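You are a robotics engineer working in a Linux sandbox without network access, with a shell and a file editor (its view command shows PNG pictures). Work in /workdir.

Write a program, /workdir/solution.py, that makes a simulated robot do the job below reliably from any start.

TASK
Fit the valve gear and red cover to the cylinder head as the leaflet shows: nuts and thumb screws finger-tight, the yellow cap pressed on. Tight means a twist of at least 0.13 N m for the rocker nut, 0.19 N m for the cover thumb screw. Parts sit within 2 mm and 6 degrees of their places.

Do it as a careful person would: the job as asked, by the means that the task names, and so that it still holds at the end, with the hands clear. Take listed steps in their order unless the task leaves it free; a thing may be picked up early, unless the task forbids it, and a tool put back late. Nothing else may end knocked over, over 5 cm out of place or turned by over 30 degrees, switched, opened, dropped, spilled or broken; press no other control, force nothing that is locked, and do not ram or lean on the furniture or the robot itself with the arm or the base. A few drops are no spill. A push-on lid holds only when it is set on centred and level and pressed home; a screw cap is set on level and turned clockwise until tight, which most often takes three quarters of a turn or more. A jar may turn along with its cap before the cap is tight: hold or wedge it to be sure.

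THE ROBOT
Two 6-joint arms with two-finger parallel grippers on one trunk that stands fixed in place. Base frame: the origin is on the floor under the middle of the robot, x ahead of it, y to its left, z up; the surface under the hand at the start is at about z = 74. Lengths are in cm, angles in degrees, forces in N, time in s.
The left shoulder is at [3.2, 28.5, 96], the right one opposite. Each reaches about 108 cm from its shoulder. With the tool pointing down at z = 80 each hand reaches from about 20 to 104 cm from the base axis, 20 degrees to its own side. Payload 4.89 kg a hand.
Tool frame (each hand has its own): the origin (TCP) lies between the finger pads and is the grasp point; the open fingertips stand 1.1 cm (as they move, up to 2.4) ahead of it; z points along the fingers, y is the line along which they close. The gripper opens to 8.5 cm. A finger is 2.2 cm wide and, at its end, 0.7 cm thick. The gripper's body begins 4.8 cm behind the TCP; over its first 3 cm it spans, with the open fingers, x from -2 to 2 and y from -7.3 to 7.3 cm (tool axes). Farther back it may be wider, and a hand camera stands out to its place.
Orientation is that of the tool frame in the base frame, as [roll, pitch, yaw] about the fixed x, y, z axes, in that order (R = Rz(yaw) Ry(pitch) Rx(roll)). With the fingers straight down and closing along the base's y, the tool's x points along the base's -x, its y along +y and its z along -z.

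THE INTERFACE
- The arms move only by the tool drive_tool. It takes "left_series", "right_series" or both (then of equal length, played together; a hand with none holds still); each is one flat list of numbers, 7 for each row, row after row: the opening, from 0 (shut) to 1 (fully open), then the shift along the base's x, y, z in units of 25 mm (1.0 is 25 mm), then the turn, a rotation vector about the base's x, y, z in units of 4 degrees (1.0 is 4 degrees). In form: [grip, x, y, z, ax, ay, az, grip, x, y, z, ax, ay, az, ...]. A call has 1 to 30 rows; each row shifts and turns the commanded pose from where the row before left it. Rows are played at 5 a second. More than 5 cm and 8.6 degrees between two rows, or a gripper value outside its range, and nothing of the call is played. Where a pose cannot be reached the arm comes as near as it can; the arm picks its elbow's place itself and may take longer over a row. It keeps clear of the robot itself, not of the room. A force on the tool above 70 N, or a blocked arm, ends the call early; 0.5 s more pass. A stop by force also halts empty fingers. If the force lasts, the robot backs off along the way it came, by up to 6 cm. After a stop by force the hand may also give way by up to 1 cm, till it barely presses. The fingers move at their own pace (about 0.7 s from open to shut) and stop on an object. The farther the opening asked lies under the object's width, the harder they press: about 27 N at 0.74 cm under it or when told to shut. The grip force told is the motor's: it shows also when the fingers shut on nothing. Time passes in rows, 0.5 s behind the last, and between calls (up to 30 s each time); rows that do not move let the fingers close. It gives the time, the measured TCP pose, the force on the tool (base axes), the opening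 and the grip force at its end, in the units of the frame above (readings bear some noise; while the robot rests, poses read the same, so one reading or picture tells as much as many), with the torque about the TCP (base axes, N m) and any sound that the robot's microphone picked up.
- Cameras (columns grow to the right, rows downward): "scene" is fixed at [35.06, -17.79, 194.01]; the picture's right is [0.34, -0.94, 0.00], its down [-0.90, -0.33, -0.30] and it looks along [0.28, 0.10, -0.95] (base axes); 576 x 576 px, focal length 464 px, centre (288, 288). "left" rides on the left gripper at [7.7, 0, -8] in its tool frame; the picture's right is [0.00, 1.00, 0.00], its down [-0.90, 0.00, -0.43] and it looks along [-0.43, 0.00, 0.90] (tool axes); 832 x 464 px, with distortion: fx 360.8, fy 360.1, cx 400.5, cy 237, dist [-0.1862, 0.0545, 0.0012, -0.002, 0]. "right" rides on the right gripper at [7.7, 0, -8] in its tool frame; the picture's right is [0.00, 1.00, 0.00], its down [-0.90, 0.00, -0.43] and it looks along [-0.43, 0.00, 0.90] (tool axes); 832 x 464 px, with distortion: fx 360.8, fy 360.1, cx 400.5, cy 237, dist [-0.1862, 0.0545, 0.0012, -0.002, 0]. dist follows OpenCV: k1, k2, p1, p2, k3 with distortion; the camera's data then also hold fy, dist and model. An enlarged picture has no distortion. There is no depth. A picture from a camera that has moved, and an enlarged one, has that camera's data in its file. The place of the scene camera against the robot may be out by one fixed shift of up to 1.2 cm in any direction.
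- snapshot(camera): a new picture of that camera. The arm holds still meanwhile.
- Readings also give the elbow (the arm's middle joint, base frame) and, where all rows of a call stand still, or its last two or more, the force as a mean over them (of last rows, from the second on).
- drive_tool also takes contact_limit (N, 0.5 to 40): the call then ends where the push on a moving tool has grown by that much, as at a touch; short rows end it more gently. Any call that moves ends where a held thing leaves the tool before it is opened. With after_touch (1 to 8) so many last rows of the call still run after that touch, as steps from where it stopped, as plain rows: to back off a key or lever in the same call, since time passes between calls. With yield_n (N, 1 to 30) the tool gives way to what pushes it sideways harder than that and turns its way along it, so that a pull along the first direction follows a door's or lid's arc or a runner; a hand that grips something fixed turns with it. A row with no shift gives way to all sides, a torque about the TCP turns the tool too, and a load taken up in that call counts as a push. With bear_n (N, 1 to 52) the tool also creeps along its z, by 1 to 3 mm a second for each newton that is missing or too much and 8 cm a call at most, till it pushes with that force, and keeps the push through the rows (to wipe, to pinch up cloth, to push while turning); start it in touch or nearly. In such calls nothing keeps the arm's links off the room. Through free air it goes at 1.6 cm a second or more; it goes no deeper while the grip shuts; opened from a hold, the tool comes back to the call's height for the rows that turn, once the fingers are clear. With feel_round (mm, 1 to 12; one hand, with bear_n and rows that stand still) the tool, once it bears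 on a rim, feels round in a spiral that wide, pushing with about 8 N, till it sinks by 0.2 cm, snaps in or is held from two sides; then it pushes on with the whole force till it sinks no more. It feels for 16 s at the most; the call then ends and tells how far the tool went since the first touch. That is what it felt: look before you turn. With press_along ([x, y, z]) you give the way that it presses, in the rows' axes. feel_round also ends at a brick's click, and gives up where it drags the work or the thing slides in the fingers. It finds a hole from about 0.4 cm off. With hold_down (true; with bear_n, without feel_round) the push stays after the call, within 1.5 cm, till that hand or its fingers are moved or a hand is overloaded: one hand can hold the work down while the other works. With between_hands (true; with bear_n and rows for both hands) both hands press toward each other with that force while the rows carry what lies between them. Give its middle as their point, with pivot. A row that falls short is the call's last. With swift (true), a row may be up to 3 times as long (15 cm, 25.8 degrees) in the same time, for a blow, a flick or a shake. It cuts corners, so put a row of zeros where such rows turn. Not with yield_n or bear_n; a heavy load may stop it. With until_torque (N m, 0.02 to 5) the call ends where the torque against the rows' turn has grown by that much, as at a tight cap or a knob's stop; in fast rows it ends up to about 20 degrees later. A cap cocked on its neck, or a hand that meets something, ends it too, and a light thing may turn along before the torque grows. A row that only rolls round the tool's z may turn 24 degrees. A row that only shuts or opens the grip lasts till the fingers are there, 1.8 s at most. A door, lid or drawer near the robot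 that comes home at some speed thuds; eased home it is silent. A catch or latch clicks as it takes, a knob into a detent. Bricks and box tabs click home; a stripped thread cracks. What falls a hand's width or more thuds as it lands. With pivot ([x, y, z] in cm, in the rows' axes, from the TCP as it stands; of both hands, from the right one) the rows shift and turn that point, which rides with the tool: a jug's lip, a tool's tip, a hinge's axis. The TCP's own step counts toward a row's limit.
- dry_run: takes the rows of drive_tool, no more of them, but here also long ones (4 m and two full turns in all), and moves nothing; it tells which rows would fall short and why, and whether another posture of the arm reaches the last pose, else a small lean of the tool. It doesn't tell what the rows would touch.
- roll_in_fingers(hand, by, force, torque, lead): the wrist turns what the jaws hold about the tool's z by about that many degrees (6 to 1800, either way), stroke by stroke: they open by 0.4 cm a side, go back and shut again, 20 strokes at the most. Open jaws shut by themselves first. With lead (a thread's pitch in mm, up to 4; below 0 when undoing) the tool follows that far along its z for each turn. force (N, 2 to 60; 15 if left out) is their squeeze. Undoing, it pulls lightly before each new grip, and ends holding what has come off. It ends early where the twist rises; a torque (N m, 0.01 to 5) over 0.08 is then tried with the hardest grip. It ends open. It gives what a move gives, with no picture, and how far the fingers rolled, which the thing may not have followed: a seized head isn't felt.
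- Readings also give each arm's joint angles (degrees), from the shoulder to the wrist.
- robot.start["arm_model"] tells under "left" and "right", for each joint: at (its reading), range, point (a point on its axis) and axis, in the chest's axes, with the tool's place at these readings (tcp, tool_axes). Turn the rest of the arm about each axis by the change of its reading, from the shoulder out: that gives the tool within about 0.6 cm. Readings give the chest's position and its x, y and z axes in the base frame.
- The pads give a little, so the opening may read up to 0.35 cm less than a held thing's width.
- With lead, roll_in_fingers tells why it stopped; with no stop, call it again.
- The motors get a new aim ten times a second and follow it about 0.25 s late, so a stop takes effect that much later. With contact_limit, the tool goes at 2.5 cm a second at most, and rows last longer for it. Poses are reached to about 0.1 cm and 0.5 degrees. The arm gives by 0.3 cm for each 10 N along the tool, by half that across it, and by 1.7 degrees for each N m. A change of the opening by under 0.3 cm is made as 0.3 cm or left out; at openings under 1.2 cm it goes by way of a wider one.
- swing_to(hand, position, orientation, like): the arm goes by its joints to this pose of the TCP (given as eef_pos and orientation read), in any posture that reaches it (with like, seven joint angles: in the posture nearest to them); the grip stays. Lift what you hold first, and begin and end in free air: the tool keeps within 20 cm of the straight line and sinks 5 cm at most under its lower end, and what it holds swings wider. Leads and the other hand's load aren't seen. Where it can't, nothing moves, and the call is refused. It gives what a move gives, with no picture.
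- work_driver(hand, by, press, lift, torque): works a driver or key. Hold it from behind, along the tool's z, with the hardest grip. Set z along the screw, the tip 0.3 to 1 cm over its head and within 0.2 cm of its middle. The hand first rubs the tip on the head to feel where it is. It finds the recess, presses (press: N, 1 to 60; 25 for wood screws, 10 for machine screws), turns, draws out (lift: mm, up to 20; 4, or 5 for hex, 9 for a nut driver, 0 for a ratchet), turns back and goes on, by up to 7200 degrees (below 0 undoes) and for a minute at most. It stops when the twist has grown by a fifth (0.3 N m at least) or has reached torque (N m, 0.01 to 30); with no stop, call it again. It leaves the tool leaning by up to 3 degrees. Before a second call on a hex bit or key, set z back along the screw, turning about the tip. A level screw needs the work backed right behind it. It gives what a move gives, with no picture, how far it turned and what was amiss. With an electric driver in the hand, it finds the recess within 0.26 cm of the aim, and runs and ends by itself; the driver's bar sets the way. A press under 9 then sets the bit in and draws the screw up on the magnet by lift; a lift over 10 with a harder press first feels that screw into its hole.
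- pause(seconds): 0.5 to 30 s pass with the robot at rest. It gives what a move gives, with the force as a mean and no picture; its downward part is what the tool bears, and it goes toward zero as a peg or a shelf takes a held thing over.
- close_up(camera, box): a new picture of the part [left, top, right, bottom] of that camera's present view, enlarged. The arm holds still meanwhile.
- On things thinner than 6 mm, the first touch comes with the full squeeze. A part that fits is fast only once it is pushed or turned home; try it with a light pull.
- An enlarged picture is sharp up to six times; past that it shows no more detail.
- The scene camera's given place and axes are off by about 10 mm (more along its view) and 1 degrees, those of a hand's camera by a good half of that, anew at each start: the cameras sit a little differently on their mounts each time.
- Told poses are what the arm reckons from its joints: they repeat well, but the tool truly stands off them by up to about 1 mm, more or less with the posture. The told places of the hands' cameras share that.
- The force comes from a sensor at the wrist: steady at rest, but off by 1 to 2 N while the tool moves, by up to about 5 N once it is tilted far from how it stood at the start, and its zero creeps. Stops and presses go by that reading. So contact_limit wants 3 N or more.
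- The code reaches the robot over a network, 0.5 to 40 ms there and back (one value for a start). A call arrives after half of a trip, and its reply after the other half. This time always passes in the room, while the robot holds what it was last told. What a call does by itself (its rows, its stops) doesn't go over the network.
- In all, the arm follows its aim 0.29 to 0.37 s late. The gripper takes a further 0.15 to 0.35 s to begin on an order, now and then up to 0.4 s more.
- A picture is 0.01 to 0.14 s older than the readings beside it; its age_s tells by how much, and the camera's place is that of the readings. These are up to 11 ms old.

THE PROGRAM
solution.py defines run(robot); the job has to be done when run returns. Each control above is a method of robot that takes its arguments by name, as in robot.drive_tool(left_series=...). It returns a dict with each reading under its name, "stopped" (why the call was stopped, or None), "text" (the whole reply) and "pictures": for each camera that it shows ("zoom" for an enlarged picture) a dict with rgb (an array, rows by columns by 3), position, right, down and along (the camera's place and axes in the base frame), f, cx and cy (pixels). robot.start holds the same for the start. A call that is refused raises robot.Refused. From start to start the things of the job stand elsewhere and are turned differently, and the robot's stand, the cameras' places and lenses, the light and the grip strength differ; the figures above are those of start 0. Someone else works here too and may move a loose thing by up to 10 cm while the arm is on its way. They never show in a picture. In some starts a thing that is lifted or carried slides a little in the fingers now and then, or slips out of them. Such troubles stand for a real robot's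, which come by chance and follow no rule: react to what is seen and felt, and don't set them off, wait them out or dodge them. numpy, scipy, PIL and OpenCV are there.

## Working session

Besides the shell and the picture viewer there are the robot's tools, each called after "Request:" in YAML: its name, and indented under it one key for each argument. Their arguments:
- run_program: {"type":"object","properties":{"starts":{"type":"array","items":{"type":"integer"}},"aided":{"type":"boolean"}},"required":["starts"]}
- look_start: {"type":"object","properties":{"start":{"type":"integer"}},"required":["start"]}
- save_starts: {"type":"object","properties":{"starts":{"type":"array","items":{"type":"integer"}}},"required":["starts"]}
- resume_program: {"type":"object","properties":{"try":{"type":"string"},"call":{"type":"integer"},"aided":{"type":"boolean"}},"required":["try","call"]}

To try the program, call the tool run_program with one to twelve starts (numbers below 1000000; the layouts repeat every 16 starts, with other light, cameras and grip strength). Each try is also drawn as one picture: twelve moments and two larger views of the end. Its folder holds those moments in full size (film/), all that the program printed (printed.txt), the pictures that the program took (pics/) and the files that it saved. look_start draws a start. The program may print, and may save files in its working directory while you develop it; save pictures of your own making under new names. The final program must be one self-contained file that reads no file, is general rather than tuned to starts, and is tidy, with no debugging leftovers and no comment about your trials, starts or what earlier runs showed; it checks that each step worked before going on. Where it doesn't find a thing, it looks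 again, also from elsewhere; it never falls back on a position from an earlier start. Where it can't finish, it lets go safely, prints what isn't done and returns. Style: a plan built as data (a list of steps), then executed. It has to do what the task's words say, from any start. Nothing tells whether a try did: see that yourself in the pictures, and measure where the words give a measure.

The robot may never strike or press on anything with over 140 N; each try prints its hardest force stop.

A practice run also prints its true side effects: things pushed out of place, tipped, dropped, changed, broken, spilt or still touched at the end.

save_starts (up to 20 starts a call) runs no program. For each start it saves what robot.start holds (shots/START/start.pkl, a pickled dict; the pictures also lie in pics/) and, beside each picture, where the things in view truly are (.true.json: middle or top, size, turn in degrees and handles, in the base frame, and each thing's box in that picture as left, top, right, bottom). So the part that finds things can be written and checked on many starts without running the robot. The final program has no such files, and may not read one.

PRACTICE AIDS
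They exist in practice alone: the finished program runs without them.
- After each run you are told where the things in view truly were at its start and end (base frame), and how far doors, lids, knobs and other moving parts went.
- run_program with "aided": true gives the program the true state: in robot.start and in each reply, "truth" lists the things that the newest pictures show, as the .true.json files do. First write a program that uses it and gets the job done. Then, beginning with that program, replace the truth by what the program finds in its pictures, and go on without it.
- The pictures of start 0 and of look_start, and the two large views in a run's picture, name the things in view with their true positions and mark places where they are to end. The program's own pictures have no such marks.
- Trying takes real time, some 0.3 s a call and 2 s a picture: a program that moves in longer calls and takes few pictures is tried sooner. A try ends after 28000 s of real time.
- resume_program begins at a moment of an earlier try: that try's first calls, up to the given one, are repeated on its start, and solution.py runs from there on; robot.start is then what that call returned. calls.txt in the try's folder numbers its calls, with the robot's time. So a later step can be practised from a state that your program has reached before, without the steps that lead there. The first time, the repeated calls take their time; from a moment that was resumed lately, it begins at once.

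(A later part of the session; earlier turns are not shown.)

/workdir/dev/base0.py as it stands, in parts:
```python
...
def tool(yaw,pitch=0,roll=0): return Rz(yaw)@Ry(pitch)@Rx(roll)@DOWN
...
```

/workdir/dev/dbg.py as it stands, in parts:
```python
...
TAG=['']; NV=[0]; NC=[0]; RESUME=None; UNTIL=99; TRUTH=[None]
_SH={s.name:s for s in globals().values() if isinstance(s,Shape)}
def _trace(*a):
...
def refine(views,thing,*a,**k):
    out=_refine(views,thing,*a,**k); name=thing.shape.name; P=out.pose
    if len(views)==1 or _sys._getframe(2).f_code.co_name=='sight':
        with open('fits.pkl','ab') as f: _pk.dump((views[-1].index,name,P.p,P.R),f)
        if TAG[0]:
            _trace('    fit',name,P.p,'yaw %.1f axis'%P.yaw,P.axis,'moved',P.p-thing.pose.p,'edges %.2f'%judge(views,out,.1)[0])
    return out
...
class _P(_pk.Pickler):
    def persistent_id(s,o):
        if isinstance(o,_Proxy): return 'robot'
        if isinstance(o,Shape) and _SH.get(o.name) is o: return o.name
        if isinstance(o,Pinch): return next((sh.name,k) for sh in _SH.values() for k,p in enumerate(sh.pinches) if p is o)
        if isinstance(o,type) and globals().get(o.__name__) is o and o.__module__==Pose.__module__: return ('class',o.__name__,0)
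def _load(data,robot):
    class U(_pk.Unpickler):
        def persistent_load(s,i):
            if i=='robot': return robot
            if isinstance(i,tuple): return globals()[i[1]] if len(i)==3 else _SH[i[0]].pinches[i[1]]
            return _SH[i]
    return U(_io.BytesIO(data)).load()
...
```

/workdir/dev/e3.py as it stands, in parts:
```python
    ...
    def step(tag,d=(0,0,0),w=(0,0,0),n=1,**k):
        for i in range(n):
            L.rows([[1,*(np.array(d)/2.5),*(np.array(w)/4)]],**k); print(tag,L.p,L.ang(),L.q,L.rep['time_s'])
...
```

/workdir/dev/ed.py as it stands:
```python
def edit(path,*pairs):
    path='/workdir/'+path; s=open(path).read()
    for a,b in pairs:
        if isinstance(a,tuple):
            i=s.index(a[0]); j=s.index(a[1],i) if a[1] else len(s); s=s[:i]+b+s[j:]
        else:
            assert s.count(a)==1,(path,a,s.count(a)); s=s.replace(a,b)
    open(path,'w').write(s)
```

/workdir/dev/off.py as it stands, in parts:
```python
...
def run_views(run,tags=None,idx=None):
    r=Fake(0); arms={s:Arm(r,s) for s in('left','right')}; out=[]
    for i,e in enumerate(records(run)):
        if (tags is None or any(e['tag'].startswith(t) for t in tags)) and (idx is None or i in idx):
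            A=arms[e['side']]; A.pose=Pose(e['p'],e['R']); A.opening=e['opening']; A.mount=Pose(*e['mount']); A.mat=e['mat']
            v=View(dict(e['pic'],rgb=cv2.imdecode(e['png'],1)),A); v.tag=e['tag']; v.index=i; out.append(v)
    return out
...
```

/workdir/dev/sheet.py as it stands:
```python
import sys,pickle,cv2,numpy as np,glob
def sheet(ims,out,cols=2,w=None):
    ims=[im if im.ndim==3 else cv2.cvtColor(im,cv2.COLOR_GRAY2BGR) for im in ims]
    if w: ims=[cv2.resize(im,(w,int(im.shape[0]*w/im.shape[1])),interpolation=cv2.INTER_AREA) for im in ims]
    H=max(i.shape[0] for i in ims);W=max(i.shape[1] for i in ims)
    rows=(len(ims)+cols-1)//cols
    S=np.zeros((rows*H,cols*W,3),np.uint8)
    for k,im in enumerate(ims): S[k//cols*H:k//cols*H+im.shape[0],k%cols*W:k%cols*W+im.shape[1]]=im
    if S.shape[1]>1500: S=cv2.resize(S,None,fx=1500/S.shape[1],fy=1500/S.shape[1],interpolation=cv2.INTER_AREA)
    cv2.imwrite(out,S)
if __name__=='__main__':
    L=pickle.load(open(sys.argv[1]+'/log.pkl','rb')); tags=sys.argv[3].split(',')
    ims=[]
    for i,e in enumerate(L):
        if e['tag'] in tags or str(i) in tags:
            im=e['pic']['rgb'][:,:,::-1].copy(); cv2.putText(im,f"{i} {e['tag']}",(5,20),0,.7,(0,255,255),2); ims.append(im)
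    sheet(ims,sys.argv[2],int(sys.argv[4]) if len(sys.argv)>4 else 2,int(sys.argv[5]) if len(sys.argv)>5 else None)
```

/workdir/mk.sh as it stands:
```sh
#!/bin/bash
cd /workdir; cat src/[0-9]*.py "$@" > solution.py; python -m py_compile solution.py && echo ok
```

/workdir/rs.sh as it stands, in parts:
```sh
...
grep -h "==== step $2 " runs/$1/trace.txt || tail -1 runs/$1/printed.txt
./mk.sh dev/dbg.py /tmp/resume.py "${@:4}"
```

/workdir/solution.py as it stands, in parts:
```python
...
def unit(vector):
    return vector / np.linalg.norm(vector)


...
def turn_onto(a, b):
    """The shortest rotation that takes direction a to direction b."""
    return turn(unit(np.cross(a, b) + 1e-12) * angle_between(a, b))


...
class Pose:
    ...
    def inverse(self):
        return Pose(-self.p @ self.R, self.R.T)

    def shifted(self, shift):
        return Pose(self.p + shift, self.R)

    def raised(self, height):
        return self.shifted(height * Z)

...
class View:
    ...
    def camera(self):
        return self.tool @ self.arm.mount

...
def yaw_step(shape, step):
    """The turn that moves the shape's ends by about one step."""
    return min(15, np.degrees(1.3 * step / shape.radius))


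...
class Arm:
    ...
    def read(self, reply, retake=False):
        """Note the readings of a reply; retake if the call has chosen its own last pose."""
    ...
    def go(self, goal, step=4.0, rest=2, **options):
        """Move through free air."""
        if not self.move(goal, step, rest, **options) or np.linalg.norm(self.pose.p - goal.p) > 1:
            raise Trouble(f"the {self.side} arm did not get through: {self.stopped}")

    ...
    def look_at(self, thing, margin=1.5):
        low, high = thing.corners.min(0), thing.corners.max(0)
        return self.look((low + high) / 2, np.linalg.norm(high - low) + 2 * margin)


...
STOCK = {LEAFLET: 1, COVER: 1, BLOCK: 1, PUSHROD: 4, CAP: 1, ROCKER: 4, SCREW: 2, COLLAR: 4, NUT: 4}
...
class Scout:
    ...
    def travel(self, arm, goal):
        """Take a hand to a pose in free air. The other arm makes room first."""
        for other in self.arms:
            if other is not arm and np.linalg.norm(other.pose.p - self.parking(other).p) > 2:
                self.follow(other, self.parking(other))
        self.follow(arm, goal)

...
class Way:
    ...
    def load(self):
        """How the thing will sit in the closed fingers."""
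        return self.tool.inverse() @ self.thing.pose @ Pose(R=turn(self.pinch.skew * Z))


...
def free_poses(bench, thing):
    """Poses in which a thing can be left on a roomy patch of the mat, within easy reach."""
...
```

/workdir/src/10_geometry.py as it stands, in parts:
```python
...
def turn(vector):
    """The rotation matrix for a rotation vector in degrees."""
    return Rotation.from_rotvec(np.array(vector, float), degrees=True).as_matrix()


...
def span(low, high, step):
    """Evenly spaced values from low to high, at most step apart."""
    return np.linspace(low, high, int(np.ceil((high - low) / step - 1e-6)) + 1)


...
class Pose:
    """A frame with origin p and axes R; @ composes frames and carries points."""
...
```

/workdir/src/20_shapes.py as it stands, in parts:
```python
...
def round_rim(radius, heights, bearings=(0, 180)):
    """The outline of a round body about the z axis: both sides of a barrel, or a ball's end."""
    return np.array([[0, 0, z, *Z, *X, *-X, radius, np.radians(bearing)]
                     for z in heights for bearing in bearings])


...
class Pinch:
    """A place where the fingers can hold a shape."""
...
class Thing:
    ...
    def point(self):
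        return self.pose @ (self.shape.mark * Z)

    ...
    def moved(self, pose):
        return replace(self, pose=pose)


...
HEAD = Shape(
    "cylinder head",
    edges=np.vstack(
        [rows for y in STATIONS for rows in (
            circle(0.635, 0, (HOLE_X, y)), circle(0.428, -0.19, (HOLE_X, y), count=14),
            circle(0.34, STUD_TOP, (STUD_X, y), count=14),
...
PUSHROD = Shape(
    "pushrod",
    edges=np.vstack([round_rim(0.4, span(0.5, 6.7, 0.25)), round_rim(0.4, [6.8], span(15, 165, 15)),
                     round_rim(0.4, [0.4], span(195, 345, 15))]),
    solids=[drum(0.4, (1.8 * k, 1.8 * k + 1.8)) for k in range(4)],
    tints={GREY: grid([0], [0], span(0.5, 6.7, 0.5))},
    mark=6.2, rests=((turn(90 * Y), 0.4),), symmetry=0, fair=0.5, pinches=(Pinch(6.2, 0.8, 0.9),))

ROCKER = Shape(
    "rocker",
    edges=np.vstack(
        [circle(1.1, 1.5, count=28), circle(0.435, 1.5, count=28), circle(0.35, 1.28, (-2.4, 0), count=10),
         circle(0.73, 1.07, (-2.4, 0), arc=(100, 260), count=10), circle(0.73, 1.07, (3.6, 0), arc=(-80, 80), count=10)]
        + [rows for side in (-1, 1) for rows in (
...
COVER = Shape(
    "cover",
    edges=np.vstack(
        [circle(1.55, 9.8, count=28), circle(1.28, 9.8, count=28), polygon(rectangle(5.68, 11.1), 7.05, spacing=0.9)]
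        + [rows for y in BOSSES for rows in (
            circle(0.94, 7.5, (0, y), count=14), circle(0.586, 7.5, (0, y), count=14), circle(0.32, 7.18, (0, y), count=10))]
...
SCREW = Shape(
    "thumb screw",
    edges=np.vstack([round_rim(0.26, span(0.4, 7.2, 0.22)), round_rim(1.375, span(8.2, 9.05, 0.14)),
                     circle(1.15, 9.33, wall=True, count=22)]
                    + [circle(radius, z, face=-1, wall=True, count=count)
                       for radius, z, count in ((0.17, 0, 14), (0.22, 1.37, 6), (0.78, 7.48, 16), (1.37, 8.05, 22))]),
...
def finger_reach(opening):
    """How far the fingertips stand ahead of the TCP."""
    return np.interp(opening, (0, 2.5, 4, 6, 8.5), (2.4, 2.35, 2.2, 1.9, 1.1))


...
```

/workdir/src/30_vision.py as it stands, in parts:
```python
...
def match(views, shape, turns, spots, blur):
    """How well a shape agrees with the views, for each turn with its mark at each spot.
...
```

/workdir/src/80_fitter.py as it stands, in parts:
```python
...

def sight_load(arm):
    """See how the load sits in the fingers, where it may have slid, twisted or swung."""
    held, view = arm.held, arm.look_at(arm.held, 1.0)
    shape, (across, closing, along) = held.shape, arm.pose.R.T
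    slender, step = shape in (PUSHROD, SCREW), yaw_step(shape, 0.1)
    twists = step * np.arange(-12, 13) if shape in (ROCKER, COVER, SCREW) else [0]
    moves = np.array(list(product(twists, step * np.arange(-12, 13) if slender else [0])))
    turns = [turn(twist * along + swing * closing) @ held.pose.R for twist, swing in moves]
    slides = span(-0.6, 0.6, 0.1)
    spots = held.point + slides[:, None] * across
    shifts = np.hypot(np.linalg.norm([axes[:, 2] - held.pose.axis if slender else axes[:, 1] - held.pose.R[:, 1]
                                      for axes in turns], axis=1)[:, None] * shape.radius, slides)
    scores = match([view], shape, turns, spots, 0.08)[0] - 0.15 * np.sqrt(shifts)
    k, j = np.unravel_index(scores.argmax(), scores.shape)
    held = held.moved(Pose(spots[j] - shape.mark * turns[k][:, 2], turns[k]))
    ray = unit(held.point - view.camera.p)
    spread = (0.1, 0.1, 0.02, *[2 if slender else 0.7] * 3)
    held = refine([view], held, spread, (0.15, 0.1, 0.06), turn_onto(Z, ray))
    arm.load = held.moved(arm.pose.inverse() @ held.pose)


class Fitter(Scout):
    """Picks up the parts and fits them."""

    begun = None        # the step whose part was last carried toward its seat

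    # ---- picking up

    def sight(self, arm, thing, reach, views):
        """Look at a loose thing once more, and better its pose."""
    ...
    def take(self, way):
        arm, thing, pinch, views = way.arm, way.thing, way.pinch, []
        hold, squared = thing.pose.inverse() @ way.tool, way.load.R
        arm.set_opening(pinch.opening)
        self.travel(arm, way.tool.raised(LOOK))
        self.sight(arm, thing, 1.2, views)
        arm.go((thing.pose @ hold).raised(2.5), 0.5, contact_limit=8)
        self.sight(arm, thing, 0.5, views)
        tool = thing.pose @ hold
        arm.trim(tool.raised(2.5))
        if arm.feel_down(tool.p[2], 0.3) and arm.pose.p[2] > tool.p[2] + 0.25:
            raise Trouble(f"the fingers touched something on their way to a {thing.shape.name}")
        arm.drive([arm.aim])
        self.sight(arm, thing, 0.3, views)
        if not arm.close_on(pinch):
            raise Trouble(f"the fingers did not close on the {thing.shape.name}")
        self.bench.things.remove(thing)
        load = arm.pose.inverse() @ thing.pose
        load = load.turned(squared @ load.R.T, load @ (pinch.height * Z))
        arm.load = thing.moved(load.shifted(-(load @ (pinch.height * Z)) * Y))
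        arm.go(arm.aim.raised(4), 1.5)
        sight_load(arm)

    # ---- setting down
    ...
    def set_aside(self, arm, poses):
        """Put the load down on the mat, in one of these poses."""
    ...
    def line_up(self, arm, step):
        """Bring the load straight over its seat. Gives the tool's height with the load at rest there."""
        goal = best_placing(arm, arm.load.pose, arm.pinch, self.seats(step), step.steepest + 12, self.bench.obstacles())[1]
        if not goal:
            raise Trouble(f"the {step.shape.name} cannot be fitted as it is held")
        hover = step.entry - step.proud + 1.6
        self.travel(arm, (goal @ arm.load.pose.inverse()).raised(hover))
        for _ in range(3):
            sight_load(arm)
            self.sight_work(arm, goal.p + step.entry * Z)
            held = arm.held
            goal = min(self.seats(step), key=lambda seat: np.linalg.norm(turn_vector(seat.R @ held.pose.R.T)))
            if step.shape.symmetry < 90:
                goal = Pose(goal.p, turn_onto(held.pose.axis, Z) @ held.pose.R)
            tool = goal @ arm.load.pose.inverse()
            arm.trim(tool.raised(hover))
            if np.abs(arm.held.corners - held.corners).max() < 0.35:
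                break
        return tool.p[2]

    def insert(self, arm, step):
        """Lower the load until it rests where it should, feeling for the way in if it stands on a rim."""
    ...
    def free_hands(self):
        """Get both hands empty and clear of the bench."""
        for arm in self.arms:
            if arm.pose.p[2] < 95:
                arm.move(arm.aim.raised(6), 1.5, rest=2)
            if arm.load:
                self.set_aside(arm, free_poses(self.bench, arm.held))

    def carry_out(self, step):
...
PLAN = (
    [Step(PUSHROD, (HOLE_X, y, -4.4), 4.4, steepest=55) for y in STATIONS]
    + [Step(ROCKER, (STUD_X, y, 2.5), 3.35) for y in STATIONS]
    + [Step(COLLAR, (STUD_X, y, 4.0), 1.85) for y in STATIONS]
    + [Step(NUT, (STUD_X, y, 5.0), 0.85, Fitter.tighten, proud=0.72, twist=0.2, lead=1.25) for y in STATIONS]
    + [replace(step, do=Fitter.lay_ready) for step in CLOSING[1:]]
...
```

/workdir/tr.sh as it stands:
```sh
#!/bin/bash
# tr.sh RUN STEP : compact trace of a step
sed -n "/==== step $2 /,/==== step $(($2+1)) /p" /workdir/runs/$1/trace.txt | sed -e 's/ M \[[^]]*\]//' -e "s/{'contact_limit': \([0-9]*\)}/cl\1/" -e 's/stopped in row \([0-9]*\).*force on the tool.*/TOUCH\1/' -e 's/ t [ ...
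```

View /workdir/view/a.png

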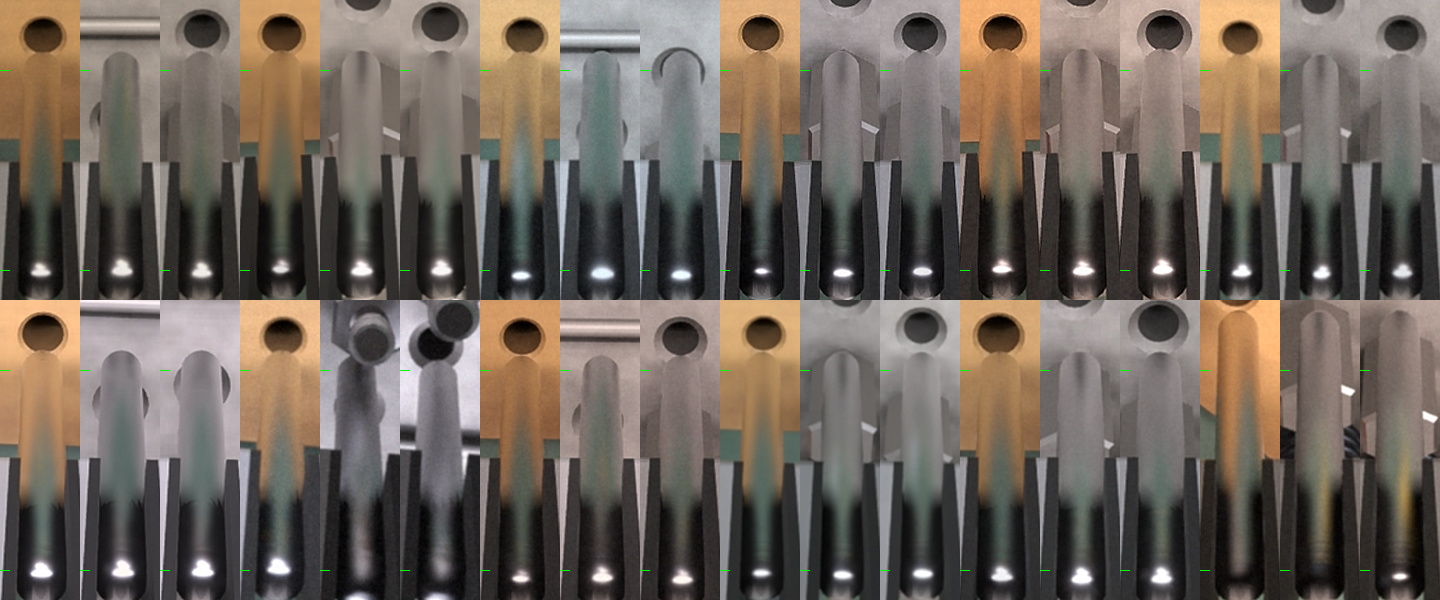

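```bash
cd /workdir/dev && export OMP_NUM_THREADS=1 OPENBLAS_NUM_THREADS=1 && cat > q.py <<'E'
from off import *
TIP=replace(PUSHROD,edges=np.vstack([round_rim(0.4, span(0.5, 1.5, 0.25)),round_rim(0.4, [0.4], span(187, 353, 10))]))
res=[]
for d in sorted(glob.glob('/workdir/runs/021_*')):
    run=os.path.basename(d)
    if run[-2:] in('43','47'): continue
    V=run_views(run,['0:sight_load'])[:3]; out=[]
    for v in V:
        pose=v.tool@Pose((0,0,finger_reach(.8)-.9+6.2),np.diag([1.,-1,-1])); t=Thing(PUSHROD,pose)
        sw=np.arange(-14,14.1,.7); turns=[turn(s*v.tool.R[:,1])@pose.R for s in sw]
        o=[]
        for blur in (.04,.08):
            sc=match([v],TIP,turns,t.point[None],blur)[0][:,0]; near=abs(sw)<2.2; far=abs(sw)>4
            o.append('%5.1f %.2f/%.2f'%(sw[sc.argmax()],sc[near].max(),sc[far].max()))
        out.append(' '.join(o))
    print(run[-2:],' | '.join(out))
E
python q.py
```

```text
32   9.1 0.25/0.65   9.8 0.03/0.65 |  -0.0 0.83/0.41  -0.0 0.74/0.42 |  10.5 0.34/0.60  10.5 0.16/0.59
35   9.1 0.30/0.66   9.1 0.09/0.66 |  -0.0 0.64/0.28   0.7 0.50/0.25 |  11.9 0.37/0.58  11.9 0.27/0.56
37   9.1 0.26/0.62   9.1 0.09/0.61 |  -0.7 0.65/0.48  -5.6 0.50/0.54 |   0.7 0.69/0.39   0.7 0.64/0.40
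38  10.5 0.29/0.64  10.5 0.07/0.66 |   0.7 0.71/0.27  -0.0 0.60/0.30 |   9.8 0.17/0.66  10.5 0.06/0.64
40   9.1 0.25/0.65   9.8 0.08/0.63 |   0.7 0.67/0.27   0.7 0.56/0.26 |   9.8 0.24/0.57  10.5 0.06/0.59
41   9.1 0.23/0.63   9.8 0.06/0.64 |  -0.7 0.67/0.29  -0.7 0.57/0.28 |   9.8 0.22/0.61   9.8 0.08/0.58
42   9.1 0.23/0.70   9.8 0.04/0.69 |  -0.0 0.72/0.45   0.7 0.69/0.42 |  -0.0 0.68/0.47  -0.0 0.55/0.44
44   8.4 0.28/0.66   9.1 0.06/0.65 |  -0.7 0.83/0.44  -0.7 0.74/0.55 |   9.1 0.12/0.65   9.1 0.06/0.65
45   9.8 0.25/0.62  11.2 0.05/0.63 |   0.7 0.76/0.20   0.7 0.65/0.27 |  11.9 0.40/0.58  11.9 0.23/0.57
46   8.4 0.26/0.68   9.8 0.05/0.66 |  -0.7 0.64/0.28  -0.7 0.52/0.30 |  11.2 0.44/0.60  11.2 0.38/0.58
```

```bash
cd /workdir && cat > /tmp/e.py <<'E'
import sys; sys.path.insert(0,'dev')
from ed import edit
edit('src/20_shapes.py',("""pinches=(Pinch(6.2, 0.8, 0.9),))
""","""pinches=(Pinch(6.2, 0.8, 0.9),))
ROD_TIP = replace(PUSHROD, edges=np.vstack([round_rim(0.4, span(0.5, 1.5, 0.25)), round_rim(0.4, [0.4], span(187, 353, 10))]))
"""))
edit('src/80_fitter.py',
(('def sight_load(arm):','class Fitter'),'''def sight_load(arm):
    """See how the load sits in the fingers, where it may have slid, twisted or swung."""
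    held, view = arm.held, arm.look_at(arm.held, 1.0)
    shape, (across, closing, along) = ROD_TIP if held.shape is PUSHROD else held.shape, arm.pose.R.T
    slender, angles = shape in (ROD_TIP, SCREW), yaw_step(shape, 0.1) * np.arange(-12, 13)
    turns = [turn(twist * along + swing * closing) @ held.pose.R
             for twist in (angles if shape in (ROCKER, COVER, SCREW) else [0]) for swing in (angles if slender else [0])]
    slides = np.zeros(1) if shape is ROD_TIP else span(-0.6, 0.6, 0.1)
    spots, long_axis = held.point + slides[:, None] * across, 2 if slender else 1
    sweeps = shape.radius * np.linalg.norm([(axes - held.pose.R)[:, long_axis] for axes in turns], axis=1)
    scores = match([view], shape, turns, spots, 0.04 if shape is ROD_TIP else 0.08)[0]
    k, j = np.unravel_index(np.argmax(scores - 0.15 * np.sqrt(np.hypot(sweeps[:, None], slides))), scores.shape)
    seen = Thing(shape, Pose(spots[j] - shape.mark * turns[k][:, 2], turns[k]))
    spread = (0.1, 0.1, 0.02, *[2 if slender else 0.7] * 3)
    seen = refine([view], seen, spread, (0.15, 0.1, 0.06), turn_onto(Z, unit(seen.point - view.camera.p)))
    arm.load = held.moved(arm.pose.inverse() @ seen.pose)


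'''),
("        arm.go(arm.aim.raised(4), 1.5)\n        sight_load(arm)\n","        arm.go(arm.aim.raised(4), 1.5, rest=0)\n"),
("""        self.travel(arm, (goal @ arm.load.pose.inverse()).raised(hover))
        for _ in range(3):
            sight_load(arm)
""","""        tool = (goal @ arm.load.pose.inverse()).raised(hover)
        faint = step.shape is PUSHROD           # its tip shows only while the hole is not behind it
        self.travel(arm, tool.shifted(1.8 * faint * tool.R[:, 1]))
        for count in range(3):
            if count == 0 or not faint:
                sight_load(arm)
"""),
("""                self.set_aside(arm, free_poses(self.bench, arm.held))
""","""                slant = Pose(R=turn(-25 * Y * (arm.load.shape is PUSHROD)))     # held endwise, it cannot be laid flat
                self.set_aside(arm, [pose @ slant for pose in free_poses(self.bench, arm.held)])
"""))
edit('dev/dbg.py',("        if isinstance(o,Pinch)","        if isinstance(o,Step): return next(k for k,p in enumerate(PLAN) if p is o)\n        if isinstance(o,Pinch)"),
("            if i=='robot': return robot\n","            if i=='robot': return robot\n            if isinstance(i,int): return PLAN[i]\n"),
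("_SH={s.name:s for s in globals().values() if isinstance(s,Shape)}","_SH={s.name:s for s in (HEAD,*STOCK)}"))
E
python /tmp/e.py && ./mk.sh dev/dbg.py; python - <<'E'
exec(open('/workdir/solution.py').read())
print(ROD_TIP.radius, yaw_step(ROD_TIP,.1))
E
```

```text
ok
5.8 1.2842157477070177
```

Request:
run_program:
  starts: [32,41,42]
  aided: true

```text
start 32: the program ran to its end; ended at 2316 s after 762 calls; force stops 0; side effects: none; picture: runs/022_start32/film.png
truly, at the start (base frame, cm): pushrod middle [76.8, 33.3, 78.2], turned -93.0 degrees; rocker arm middle [55.7, 18.4, 74.7], turned -96.0 degrees; pivot collar middle [68.5, 24.1, 74.5], turned -125.0 degrees; pushrod middle [76.7, 29.3, 78.2], turned -93.0 degrees; rocker arm middle [48.4, 29.0, 74.7], turned 115.0 degrees; pivot collar middle [50.9, 11.9, 74.5], turned -174.0 degrees; pushrod middle [76.5, 25.3, 78.2], turned -93.0 degrees; rocker arm middle [63.9, 11.0, 74.7], turned 118.0 degrees; pivot collar middle [57.5, 23.6, 74.5], turned 109.0 degrees; pushrod middle [76.3, 21.4, 78.2], turned -93.0 degrees; rocker arm middle [89.3, 30.7, 74.7], turned 53.0 degrees; pivot collar middle [55.5, -11.2, 74.5], turned -17.0 degrees; rocker cover middle [85.2, -47.6, 78.9], turned 143.0 degrees; rocker nut middle [77.0, -14.4, 74.7], turned 40.0 degrees; rocker nut middle [64.8, -45.9, 74.7], turned 138.0 degrees; rocker nut middle [57.6, -21.3, 74.7], turned -16.0 degrees
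truly, at the end (base frame, cm): pushrod middle [64.2, -0.9, 79.0], turned -90.0 degrees; rocker arm middle [67.2, -10.4, 83.0], turned -91.0 degrees; pivot collar middle [66.5, -5.6, 84.3], turned -168.0 degrees; pushrod middle [64.2, -5.6, 79.0], turned -90.0 degrees; rocker arm middle [67.2, -5.6, 83.0], turned -90.0 degrees; pivot collar middle [66.6, -10.4, 84.3], turned 156.0 degrees; pushrod middle [64.2, -10.4, 79.0], turned -90.0 degrees; rocker arm middle [67.1, -15.2, 83.0], turned -90.0 degrees; pivot collar middle [66.6, -0.8, 84.3], turned 66.0 degrees; pushrod middle [64.2, -15.3, 79.0], turned -90.0 degrees; rocker arm middle [67.2, -0.8, 83.0], turned -90.0 degrees; pivot collar middle [66.6, -15.2, 84.3], turned -24.0 degrees; rocker cover middle [67.0, -8.0, 84.7], turned 90.0 degrees; rocker nut middle [66.6, -0.8, 85.5], turned 40.0 degrees; rocker nut middle [66.6, -10.4, 85.5], turned 160.0 degrees; rocker nut middle [66.6, -15.2, 85.5], turned -21.0 degrees
(survey c139 v40 lacks ) [0 c139 v40] inspect ushrod [-0.   -0.03] 0.0 [0.16 1.  ]
[1 c166 v47] inspect ushrod [0.07 0.04] 0.0 [0.26 1.  ]
[2 c189 v54] inspect ushrod [ 0.01 -0.01] 0.0 [0.17 1.  ]
[3 c212 v61] inspect ushrod [ 0.   -0.03] 0.0 [0.2 1. ]
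[4 c237 v68] inspect rocker [-0.02 -0.03] -0.7 [0.45 1.  ]
[5 c261 v74] inspect rocker [0.05 0.02] -0.3 [0.41 1.  ]
[6 c281 v80] inspect rocker [ 0.08 -0.02] 0.6 [0.72 1.  ]
[7 c301 v86] inspect rocker [ 0.04 -0.01] -0.3 [0.41 1.  ]
[8 c322 v92] inspect collar [ 0.01 -0.01] -0.0 [0.71 0.83]
[9 c344 v98] inspect collar [ 0.04 -0.01] -0.0 [0.72 0.92]
[10 c366 v104] inspect collar [ 0.01 -0.01] -0.0 [0.72 0.83]
[11 c386 v110] inspect collar [-0.01  0.04] 0.0 [0.72 0.83]
[12 c408 v116] rolled 2172.0 -0.75 the twist at 
inspect nut [ 0.02 -0.01] -18.1 [0.55 1.  ]
[13 c435 v122] rolled 2162.0 -0.63 the twist at 
inspect nut [0.03 0.01] -17.0 [0.55 1.  ]
[14 c458 v128] rolled 2162.0 -0.75 the twist at 
inspect nut [0.01 0.04] -16.8 [0.51 1.  ]
[15 c480 v134] rolled 2161.0 -0.68 the twist at 
inspect nut [0.03 0.04] -17.4 [0.46 1.  ]
[16 c522 v144] Trying again: a thumb screw is not where it was.
(survey c584 v162 lacks ) [17 c627 v170] [18 c627 v170] inspect cover [ 0.04 -0.04] 0.0 [0.85 1.  ]
[19 c652 v176] rolled 2162.0 -0.32 the twist at 
inspect  screw [0.02 0.01] 0.0 [0.09 0.  ]
[20 c694 v183] rolled 2167.0 -0.34 the twist at 
inspect  screw [0.09 0.01] -0.0 [0.16 0.  ]
[21 c730 v190] cap True 13.06 -0.12
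inspect cap [0.01 0.02] -0.0 [0.88 1.  ]
All parts are fitted.

start 41: the program ran to its end; ended at 2209 s after 701 calls; force stops 0; side effects: none; picture: runs/022_start41/film.png
truly, at the start (base frame, cm): pushrod middle [76.5, 39.1, 78.2], turned -90.0 degrees; rocker arm middle [56.6, 35.1, 74.7], turned 114.0 degrees; pivot collar middle [63.3, 28.5, 74.5], turned 131.0 degrees; pushrod middle [76.5, 35.1, 78.2], turned -90.0 degrees; rocker arm middle [81.7, 5.1, 74.7], turned 1.0 degrees; pivot collar middle [67.9, 27.4, 74.5], turned 21.0 degrees; pushrod middle [76.5, 31.1, 78.2], turned -90.0 degrees; rocker arm middle [55.0, 16.1, 74.7], turned 103.0 degrees; pivot collar middle [54.0, 9.5, 74.5], turned 150.0 degrees; pushrod middle [76.5, 27.1, 78.2], turned -90.0 degrees; rocker arm middle [55.4, -5.0, 74.7], turned 145.0 degrees; pivot collar middle [83.3, 12.8, 74.5], turned 100.0 degrees; rocker cover middle [77.3, -31.0, 78.9], turned 151.0 degrees; rocker nut middle [59.1, -12.3, 74.7], turned 39.0 degrees; rocker nut middle [49.6, -9.1, 74.7], turned -19.0 degrees; rocker nut middle [81.1, -1.7, 74.7], turned 148.0 degrees
truly, at the end (base frame, cm): pushrod middle [64.2, 9.1, 79.0], turned -104.0 degrees; rocker arm middle [67.2, 4.4, 83.0], turned -90.0 degrees; pivot collar middle [66.6, 9.2, 84.3], turned 130.0 degrees; pushrod middle [64.3, 4.4, 79.0], turned -90.0 degrees; rocker arm middle [67.2, -5.2, 83.0], turned -90.0 degrees; pivot collar middle [66.6, 4.4, 84.3], turned 22.0 degrees; pushrod middle [64.2, -0.5, 79.0], turned -90.0 degrees; rocker arm middle [67.1, -0.5, 83.0], turned -90.0 degrees; pivot collar middle [66.5, -5.2, 84.3], turned 118.0 degrees; pushrod middle [64.2, -5.2, 79.0], turned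 -90.0 degrees; rocker arm middle [67.1, 9.2, 83.0], turned -89.0 degrees; pivot collar middle [66.5, -0.4, 84.3], turned 68.0 degrees; rocker cover middle [67.0, 2.0, 84.7], turned 90.0 degrees; rocker nut middle [66.6, -5.2, 85.5], turned 40.0 degrees; rocker nut middle [66.6, 4.4, 85.5], turned -22.0 degrees; rocker nut middle [66.6, -0.4, 85.5], turned 100.0 degrees
(survey c131 v39 lacks ) [0 c131 v39] inspect ushrod [0.02 0.01] 0.0 [0.15 1.  ]
[1 c157 v46] inspect ushrod [ 0.04 -0.03] 0.0 [0.26 1.  ]
[2 c181 v53] inspect ushrod [0.14 0.04] 0.0 [0.17 1.  ]
[3 c208 v60] inspect ushrod [ 0.05 -0.04] 0.0 [0.22 1.  ]
[4 c235 v67] inspect rocker [0.06 0.08] 0.5 [0.46 1.  ]
[5 c258 v73] inspect rocker [-0.02 -0.02] 0.6 [0.43 1.  ]
[6 c281 v79] inspect rocker [-0.03  0.03] 0.7 [0.7 1. ]
[7 c304 v85] inspect rocker [-0.05 -0.01] 1.1 [0.71 1.  ]
[8 c346 v95] inspect collar [-0.03 -0.  ] 0.0 [0.66 0.83]
[9 c372 v101] inspect collar [0.01 0.02] 0.0 [0.67 0.83]
[10 c392 v107] inspect collar [0.03 0.07] 0.0 [0.69 0.83]
[11 c411 v113] inspect collar [0.08 0.01] -0.0 [0.71 0.83]
[12 c430 v119] rolled 2160.0 -0.58 the twist at 
inspect nut [0.03 0.02] -17.4 [0.56 1.  ]
[13 c454 v125] rolled 2161.0 -0.64 the twist at 
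inspect nut [ 0. -0.] -17.4 [0.54 1.  ]
[14 c478 v131] rolled 2176.0 -0.56 the twist at 
inspect nut [0.02 0.01] -17.9 [0.55 1.  ]
[15 c501 v137] rolled 2176.0 -0.63 the twist at 
inspect nut [0.   0.02] -17.1 [0.41 1.  ]
[16 c527 v143]   slide thumb screw 146 [-0.54 -0.01 -0.03] [-1.5 -9.4 -0.8]
[17 c569 v151] [18 c569 v151] inspect cover [ 0.04 -0.  ] 0.0 [0.85 1.  ]
[19 c595 v157] rolled 2176.0 -0.3 the twist at 
inspect  screw [0.11 0.03] 0.0 [0.19 0.  ]
[20 c630 v164] rolled 2176.0 -0.33 the twist at 
inspect  screw [0.01 0.01] 0.0 [0.08 0.  ]
[21 c666 v171] cap True 12.98 -0.1
inspect cap [ 0.01 -0.  ] -0.0 [0.89 1.  ]
All parts are fitted.

start 42: the program ran to its end; ended at 2488 s after 840 calls; force stops 0; side effects: none; picture: runs/022_start42/film.png
truly, at the start (base frame, cm): pushrod middle [83.4, 33.7, 78.2], turned -93.0 degrees; rocker arm middle [67.2, 12.2, 74.7], turned 87.0 degrees; pivot collar middle [53.2, 5.9, 74.5], turned 22.0 degrees; pushrod middle [83.2, 29.7, 78.2], turned -93.0 degrees; rocker arm middle [58.3, 25.9, 74.7], turned 103.0 degrees; pivot collar middle [67.1, 22.4, 74.5], turned -95.0 degrees; pushrod middle [83.0, 25.7, 78.2], turned -93.0 degrees; rocker arm middle [87.2, -16.9, 74.7], turned 39.0 degrees; pivot collar middle [76.1, 21.7, 74.5], turned 51.0 degrees; pushrod middle [82.8, 21.7, 78.2], turned -93.0 degrees; rocker arm middle [103.8, 21.4, 74.7], turned -51.0 degrees; pivot collar middle [84.2, -4.9, 74.5], turned 27.0 degrees; rocker cover middle [83.1, -39.2, 78.9], turned 169.0 degrees; rocker nut middle [62.1, -22.7, 74.7], turned 48.0 degrees; rocker nut middle [57.9, -29.2, 74.7], turned -34.0 degrees; rocker nut middle [63.9, -32.3, 74.7], turned 111.0 degrees
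truly, at the end (base frame, cm): pushrod middle [69.2, -0.9, 79.0], turned -90.0 degrees; rocker arm middle [72.2, -10.5, 83.0], turned -90.0 degrees; pivot collar middle [71.5, -10.4, 84.3], turned -9.0 degrees; pushrod middle [69.2, -5.6, 79.0], turned -68.0 degrees; rocker arm middle [72.2, -5.6, 83.0], turned -90.0 degrees; pivot collar middle [71.6, -0.8, 84.3], turned -168.0 degrees; pushrod middle [69.2, -10.4, 79.0], turned -90.0 degrees; rocker arm middle [72.2, -15.2, 83.0], turned -90.0 degrees; pivot collar middle [71.6, -5.6, 84.3], turned 6.0 degrees; pushrod middle [69.2, -15.3, 79.0], turned -103.0 degrees; rocker arm middle [72.1, -0.9, 83.0], turned -90.0 degrees; rocker cover middle [72.0, -8.0, 84.7], turned -90.0 degrees; rocker nut middle [71.6, -15.2, 85.5], turned 39.0 degrees; rocker nut middle [71.6, -5.6, 85.5], turned -20.0 degrees; rocker nut middle [71.6, -0.8, 85.5], turned 99.0 degrees; rocker nut middle [71.6, -10.4, 85.5], turned -141.0 degrees
(survey c132 v35 lacks ) [0 c132 v35] inspect ushrod [-0.02 -0.07] 0.0 [0.16 1.  ]
[1 c157 v42] inspect ushrod [-0.3   0.01] 0.0 [0.2 1. ]
[2 c181 v49] inspect ushrod [-0.3   0.05] 0.0 [0.14 1.  ]
[3 c206 v56] inspect ushrod [-0.06 -0.05] 0.0 [0.2 1. ]
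[4 c230 v63] inspect rocker [ 0.09 -0.  ] 0.8 [0.41 1.  ]
[5 c258 v69] inspect rocker [ 0.02 -0.09] -0.2 [0.45 1.  ]
[6 c280 v75] inspect rocker [-0.    0.03] 0.3 [0.72 1.  ]
[7 c304 v81]   slide rocker 88 [-0.13 -0.06 -0.02] [ -0.   -0.1 -13.8]
Trying again: a rocker lies a little elsewhere.
inspect rocker [-0.02 -0.  ] 0.6 [0.49 1.  ]
[8 c377 v96] inspect collar [0.05 0.  ] -0.0 [0.69 0.83]
[9 c403 v102] inspect collar [-0.04  0.02] 0.0 [0.67 0.83]
[10 c425 v108] inspect collar [ 0.02 -0.01] -0.0 [0.71 0.92]
[11 c449 v114] inspect collar [ 0.11 -0.03] 0.0 [0.71 0.92]
[12 c468 v120] rolled 2170.0 -0.72 the twist at 
inspect nut [ 0.   -0.01] -17.6 [0.54 1.  ]
[13 c492 v126] rolled 2170.0 -0.65 the twist at 
inspect nut [ 0.05 -0.  ] -17.6 [0.54 1.  ]
[14 c517 v132] rolled 2160.0 -0.86 the twist at 
inspect nut [-0.    0.03] -17.2 [0.5 1. ]
[15 c540 v138] rolled 2160.0 -0.49 the twist at 
inspect nut [0.01 0.01] -17.7 [0.49 1.  ]
[16 c563 v144] Trying again: a thumb screw is not where it was.
(survey c623 v161 lacks )   slide thumb screw 164 [-0.02  0.04 -0.02] [0.4 9.4 0.9]
[17 c648 v165] [18 c648 v165] inspect cover [0.01 0.01] -0.1 [0.89 0.92]
[19 c670 v171] Trying again: the thumb screw slipped out of the right hand.
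(survey c726 v186 lacks )   slide thumb screw 189 [0.6  0.01 0.  ] [ 0.5 -1.8  0.4]
rolled 2185.0 -0.25 the twist at 
inspect  screw [-0. -0.] 0.0 [0.22 0.  ]
[20 c769 v195] rolled 2185.0 -0.34 the twist at 
inspect  screw [ 0.08 -0.02] -0.0 [0.12 0.  ]
[21 c808 v202] cap True 13.07 -0.14
inspect cap [0.01 0.06] -0.0 [0.87 1.  ]
All parts are fitted.
```

View /workdir/runs/022_start42/film.png

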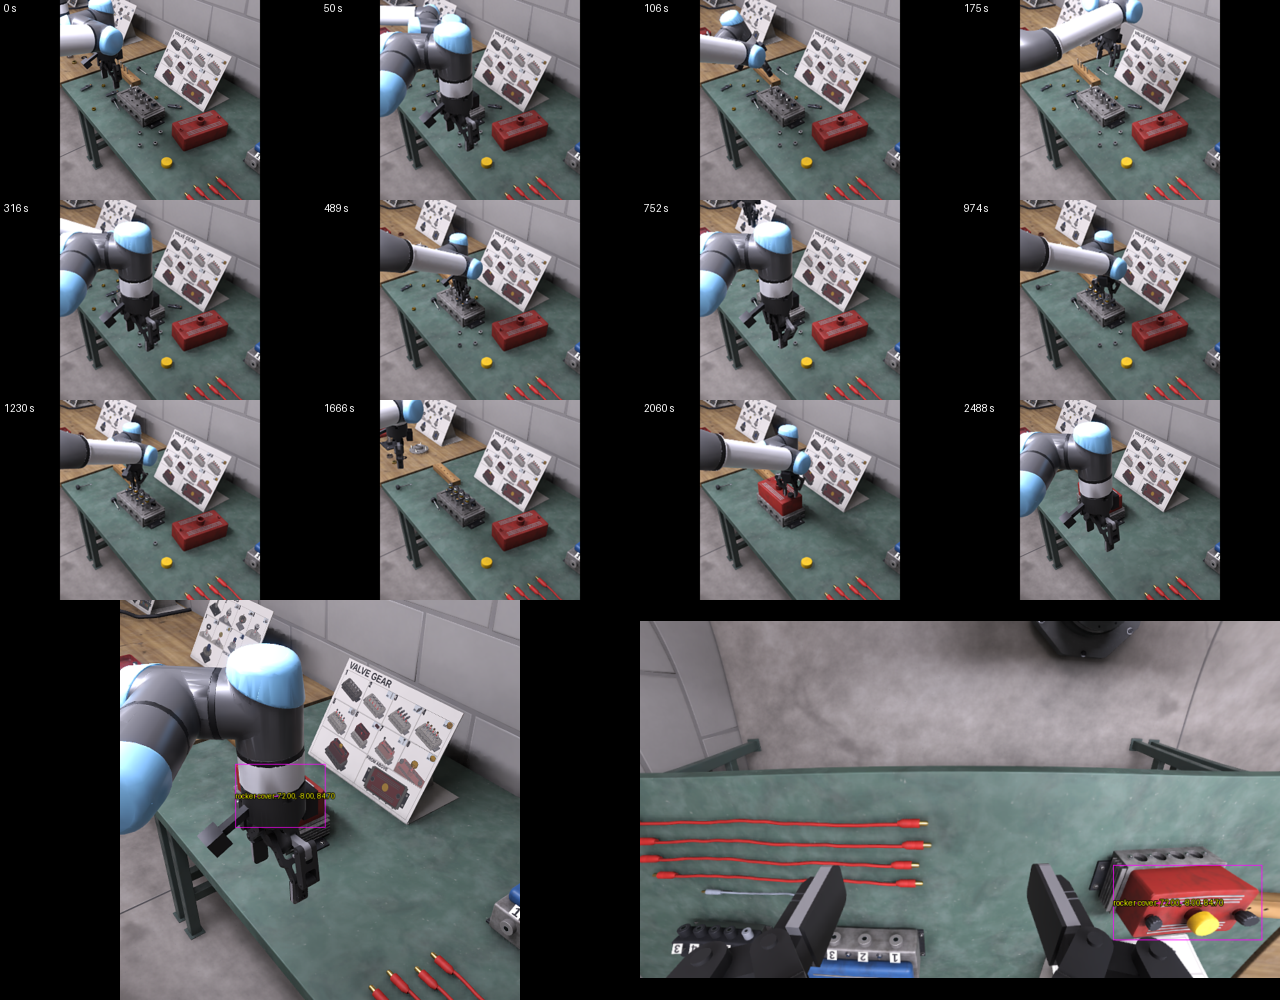

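```bash
cd /workdir; cp -r src /tmp/src_022; ./tr.sh 022_start32 16 | grep -E "fit |view .* sight|load" | head -12; echo; ./tr.sh 022_start42 16 | grep -E "fit |view .* sight|load" | head -12; echo; ./tr.sh 022_start42 19 | head -24
```

```text
 view 144 sight
 fit thumb screw [83.28 9.9 74.26] yaw 92.8 axis [-0.05 0.99 0.14] moved [0.12 0.02 0. ] edges 0.72
 fit thumb screw [83.28 9.9 74.26] yaw 92.8 axis [-0.05 0.99 0.14] moved [0. 0. 0.] edges 0.72
 view 145 sight
 fit thumb screw [83.39 9.92 74.26] yaw 93.5 axis [-0.06 0.99 0.14] moved [0.05 0.01 0. ] edges 0.65
 view 162 sight
 fit thumb screw [50.64 3.66 74.29] yaw 10.5 axis [0.97 0.18 0.13] moved [-0.07 -0.08 0. ] edges 0.60
 fit thumb screw [50.63 3.66 74.29] yaw 10.5 axis [0.97 0.18 0.13] moved [-0. -0. 0.] edges 0.60
 view 163 sight
 fit thumb screw [50.63 3.68 74.29] yaw 10.8 axis [0.97 0.19 0.13] moved [-0. -0.08 0. ] edges 0.57
 fit thumb screw [50.63 3.64 74.31] yaw 10.6 axis [0.97 0.18 0.13] moved [ 0. -0.04 0.02] edges 0.57
 view 164 sight

 view 144 sight
 fit thumb screw [63.06 -2.13 74.32] yaw 80.0 axis [0.17 0.98 0.13] moved [-0.15 -0.06 0. ] edges 0.54
 view 161 sight
 fit thumb screw [63.19 -2.66 74.24] yaw 80.3 axis [0.17 0.98 0.14] moved [ 0.12 -0.02 0. ] edges 0.63
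 fit thumb screw [63.19 -2.66 74.24] yaw 80.3 axis [0.17 0.98 0.14] moved [ 0. -0. 0.] edges 0.63
 view 162 sight
 fit thumb screw [63.3 -2.67 74.24] yaw 81.9 axis [0.14 0.98 0.14] moved [0.06 0.03 0. ] edges 0.61
 fit thumb screw [63.24 -2.68 74.31] yaw 81.5 axis [0.15 0.98 0.13] moved [-0.06 -0.01 0.07] edges 0.64
 view 163 sight
 fit thumb screw [63.27 -2.75 74.31] yaw 81.9 axis [0.14 0.98 0.13] moved [ 0.01 -0.01 0. ] edges 0.55
 fit thumb screw [63.22 -2.73 74.53] yaw 81.5 axis [0.15 0.98 0.1 ] moved [-0.05 0.02 0.22] edges 0.56
 view 164 sight_load

==== step 19 thumb screw call 670
671 r 1 [0. 0. 0.] -> [72.01,-7.97,94.69] [-179.7,-0.3,-120.1] F [1.0,1.3,-0.2] w 3.67 
672 r 29 [-13.9 -28.9 0. ] -> [58.23,-36.8,94.68] [-179.7,-39.9,89.7] F [1.3,1.4,-2.3] w 3.67 
673 r 3 [-0.1 -0.1 0. ] -> [58.15,-36.97,94.7] [-179.7,-39.9,89.8] F [1.4,1.4,-2.3] w 3.67 
674 r 5 [ 0. 0.1 -10. ] -> [58.17,-36.84,84.72] [-179.7,-39.9,89.8] F [1.3,0.8,-1.7] w 3.64 
 view 171 sight
 fit thumb screw [ 58.17 -27.62 74.22] yaw -76.3 axis [ 0. -0.99 0.14] moved [0.01 0.02 0. ] edges 0.50
 fit thumb screw [ 58.17 -27.62 74.22] yaw -76.3 axis [ 0. -0.99 0.14] moved [-0. -0. 0.] edges 0.50
676 r 14 [ 0. -0.5 -5.5] cl8 -> [58.13,-37.26,79.15] [-179.7,-39.9,89.8] F [1.8,1.1,-1.6] w 3.64 
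 view 172 sight
 fit thumb screw [ 58.2 -27.25 74.22] yaw -76.7 axis [-0.01 -0.99 0.14] moved [0.02 0.06 0. ] edges 0.68
 fit thumb screw [ 58.18 -27.3 73.93] yaw -73.5 axis [-0. -0.98 0.17] moved [-0.02 -0.04 -0.29] edges 0.66
678 r 3 [0. 0.4 0.1] -> [58.15,-36.85,79.27] [-179.6,-38.1,89.7] F [1.3,0.7,-1.4] w 3.64 
679 r 9 [ 0. 0. -2.5] cl5 -> [58.13,-36.85,76.69] [-179.6,-38.1,89.7] F [1.7,1.2,-1.4] w 3.64 
680 r 1 [0. 0. 0.] -> [58.12,-36.85,76.69] [-179.6,-38.1,89.7] F [1.8,1.1,-1.4] w 3.64 
 view 173 sight
 fit thumb screw [ 58.13 -27.29 73.93] yaw -73.3 axis [-0. -0.98 0.17] moved [0.05 0.07 0. ] edges 0.66
 fit thumb screw [ 58.17 -27.3 73.88] yaw -73.0 axis [-0. -0.98 0.18] moved [ 0.03 -0.01 -0.05] edges 0.66
682 r 1 [0. 0. 0.] -> [58.12,-36.85,76.69] [-179.6,-38.1,89.7] F [1.6,1.4,-1.6] w 2.65 
683 r 3 [0. 0. 4.] -> [58.18,-36.91,80.71] [-179.6,-38.1,89.7] F [1.2,0.5,-2.9] w 2.65 
684 r 9 [ 0. 0. 18.1] -> [58.16,-36.92,98.9] [-179.6,-38.1,89.7] F [1.2,0.6,-2.8] w 2.65 
685 r 3 [ 0. 0. -0.1] -> [58.14,-36.91,98.79] [-179.6,-38.1,89.7] F [0.8,1.0,-2.6] w 2.65 
686 r 24 [12.8 19.1 0. ] -> [65.04,-26.7,98.81] [147.0,7.4,148.9] F [1.9,1.6,-0.6] w 0.0 stopped in row 12 (right hand): the held thing left the tool heard: thud
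687 r 1 [0. 0. 0.] -> [65.05,-26.68,98.81] [147.0,7.4,148.9] F [1.8,1.7,-0.7] w 8.48 
```

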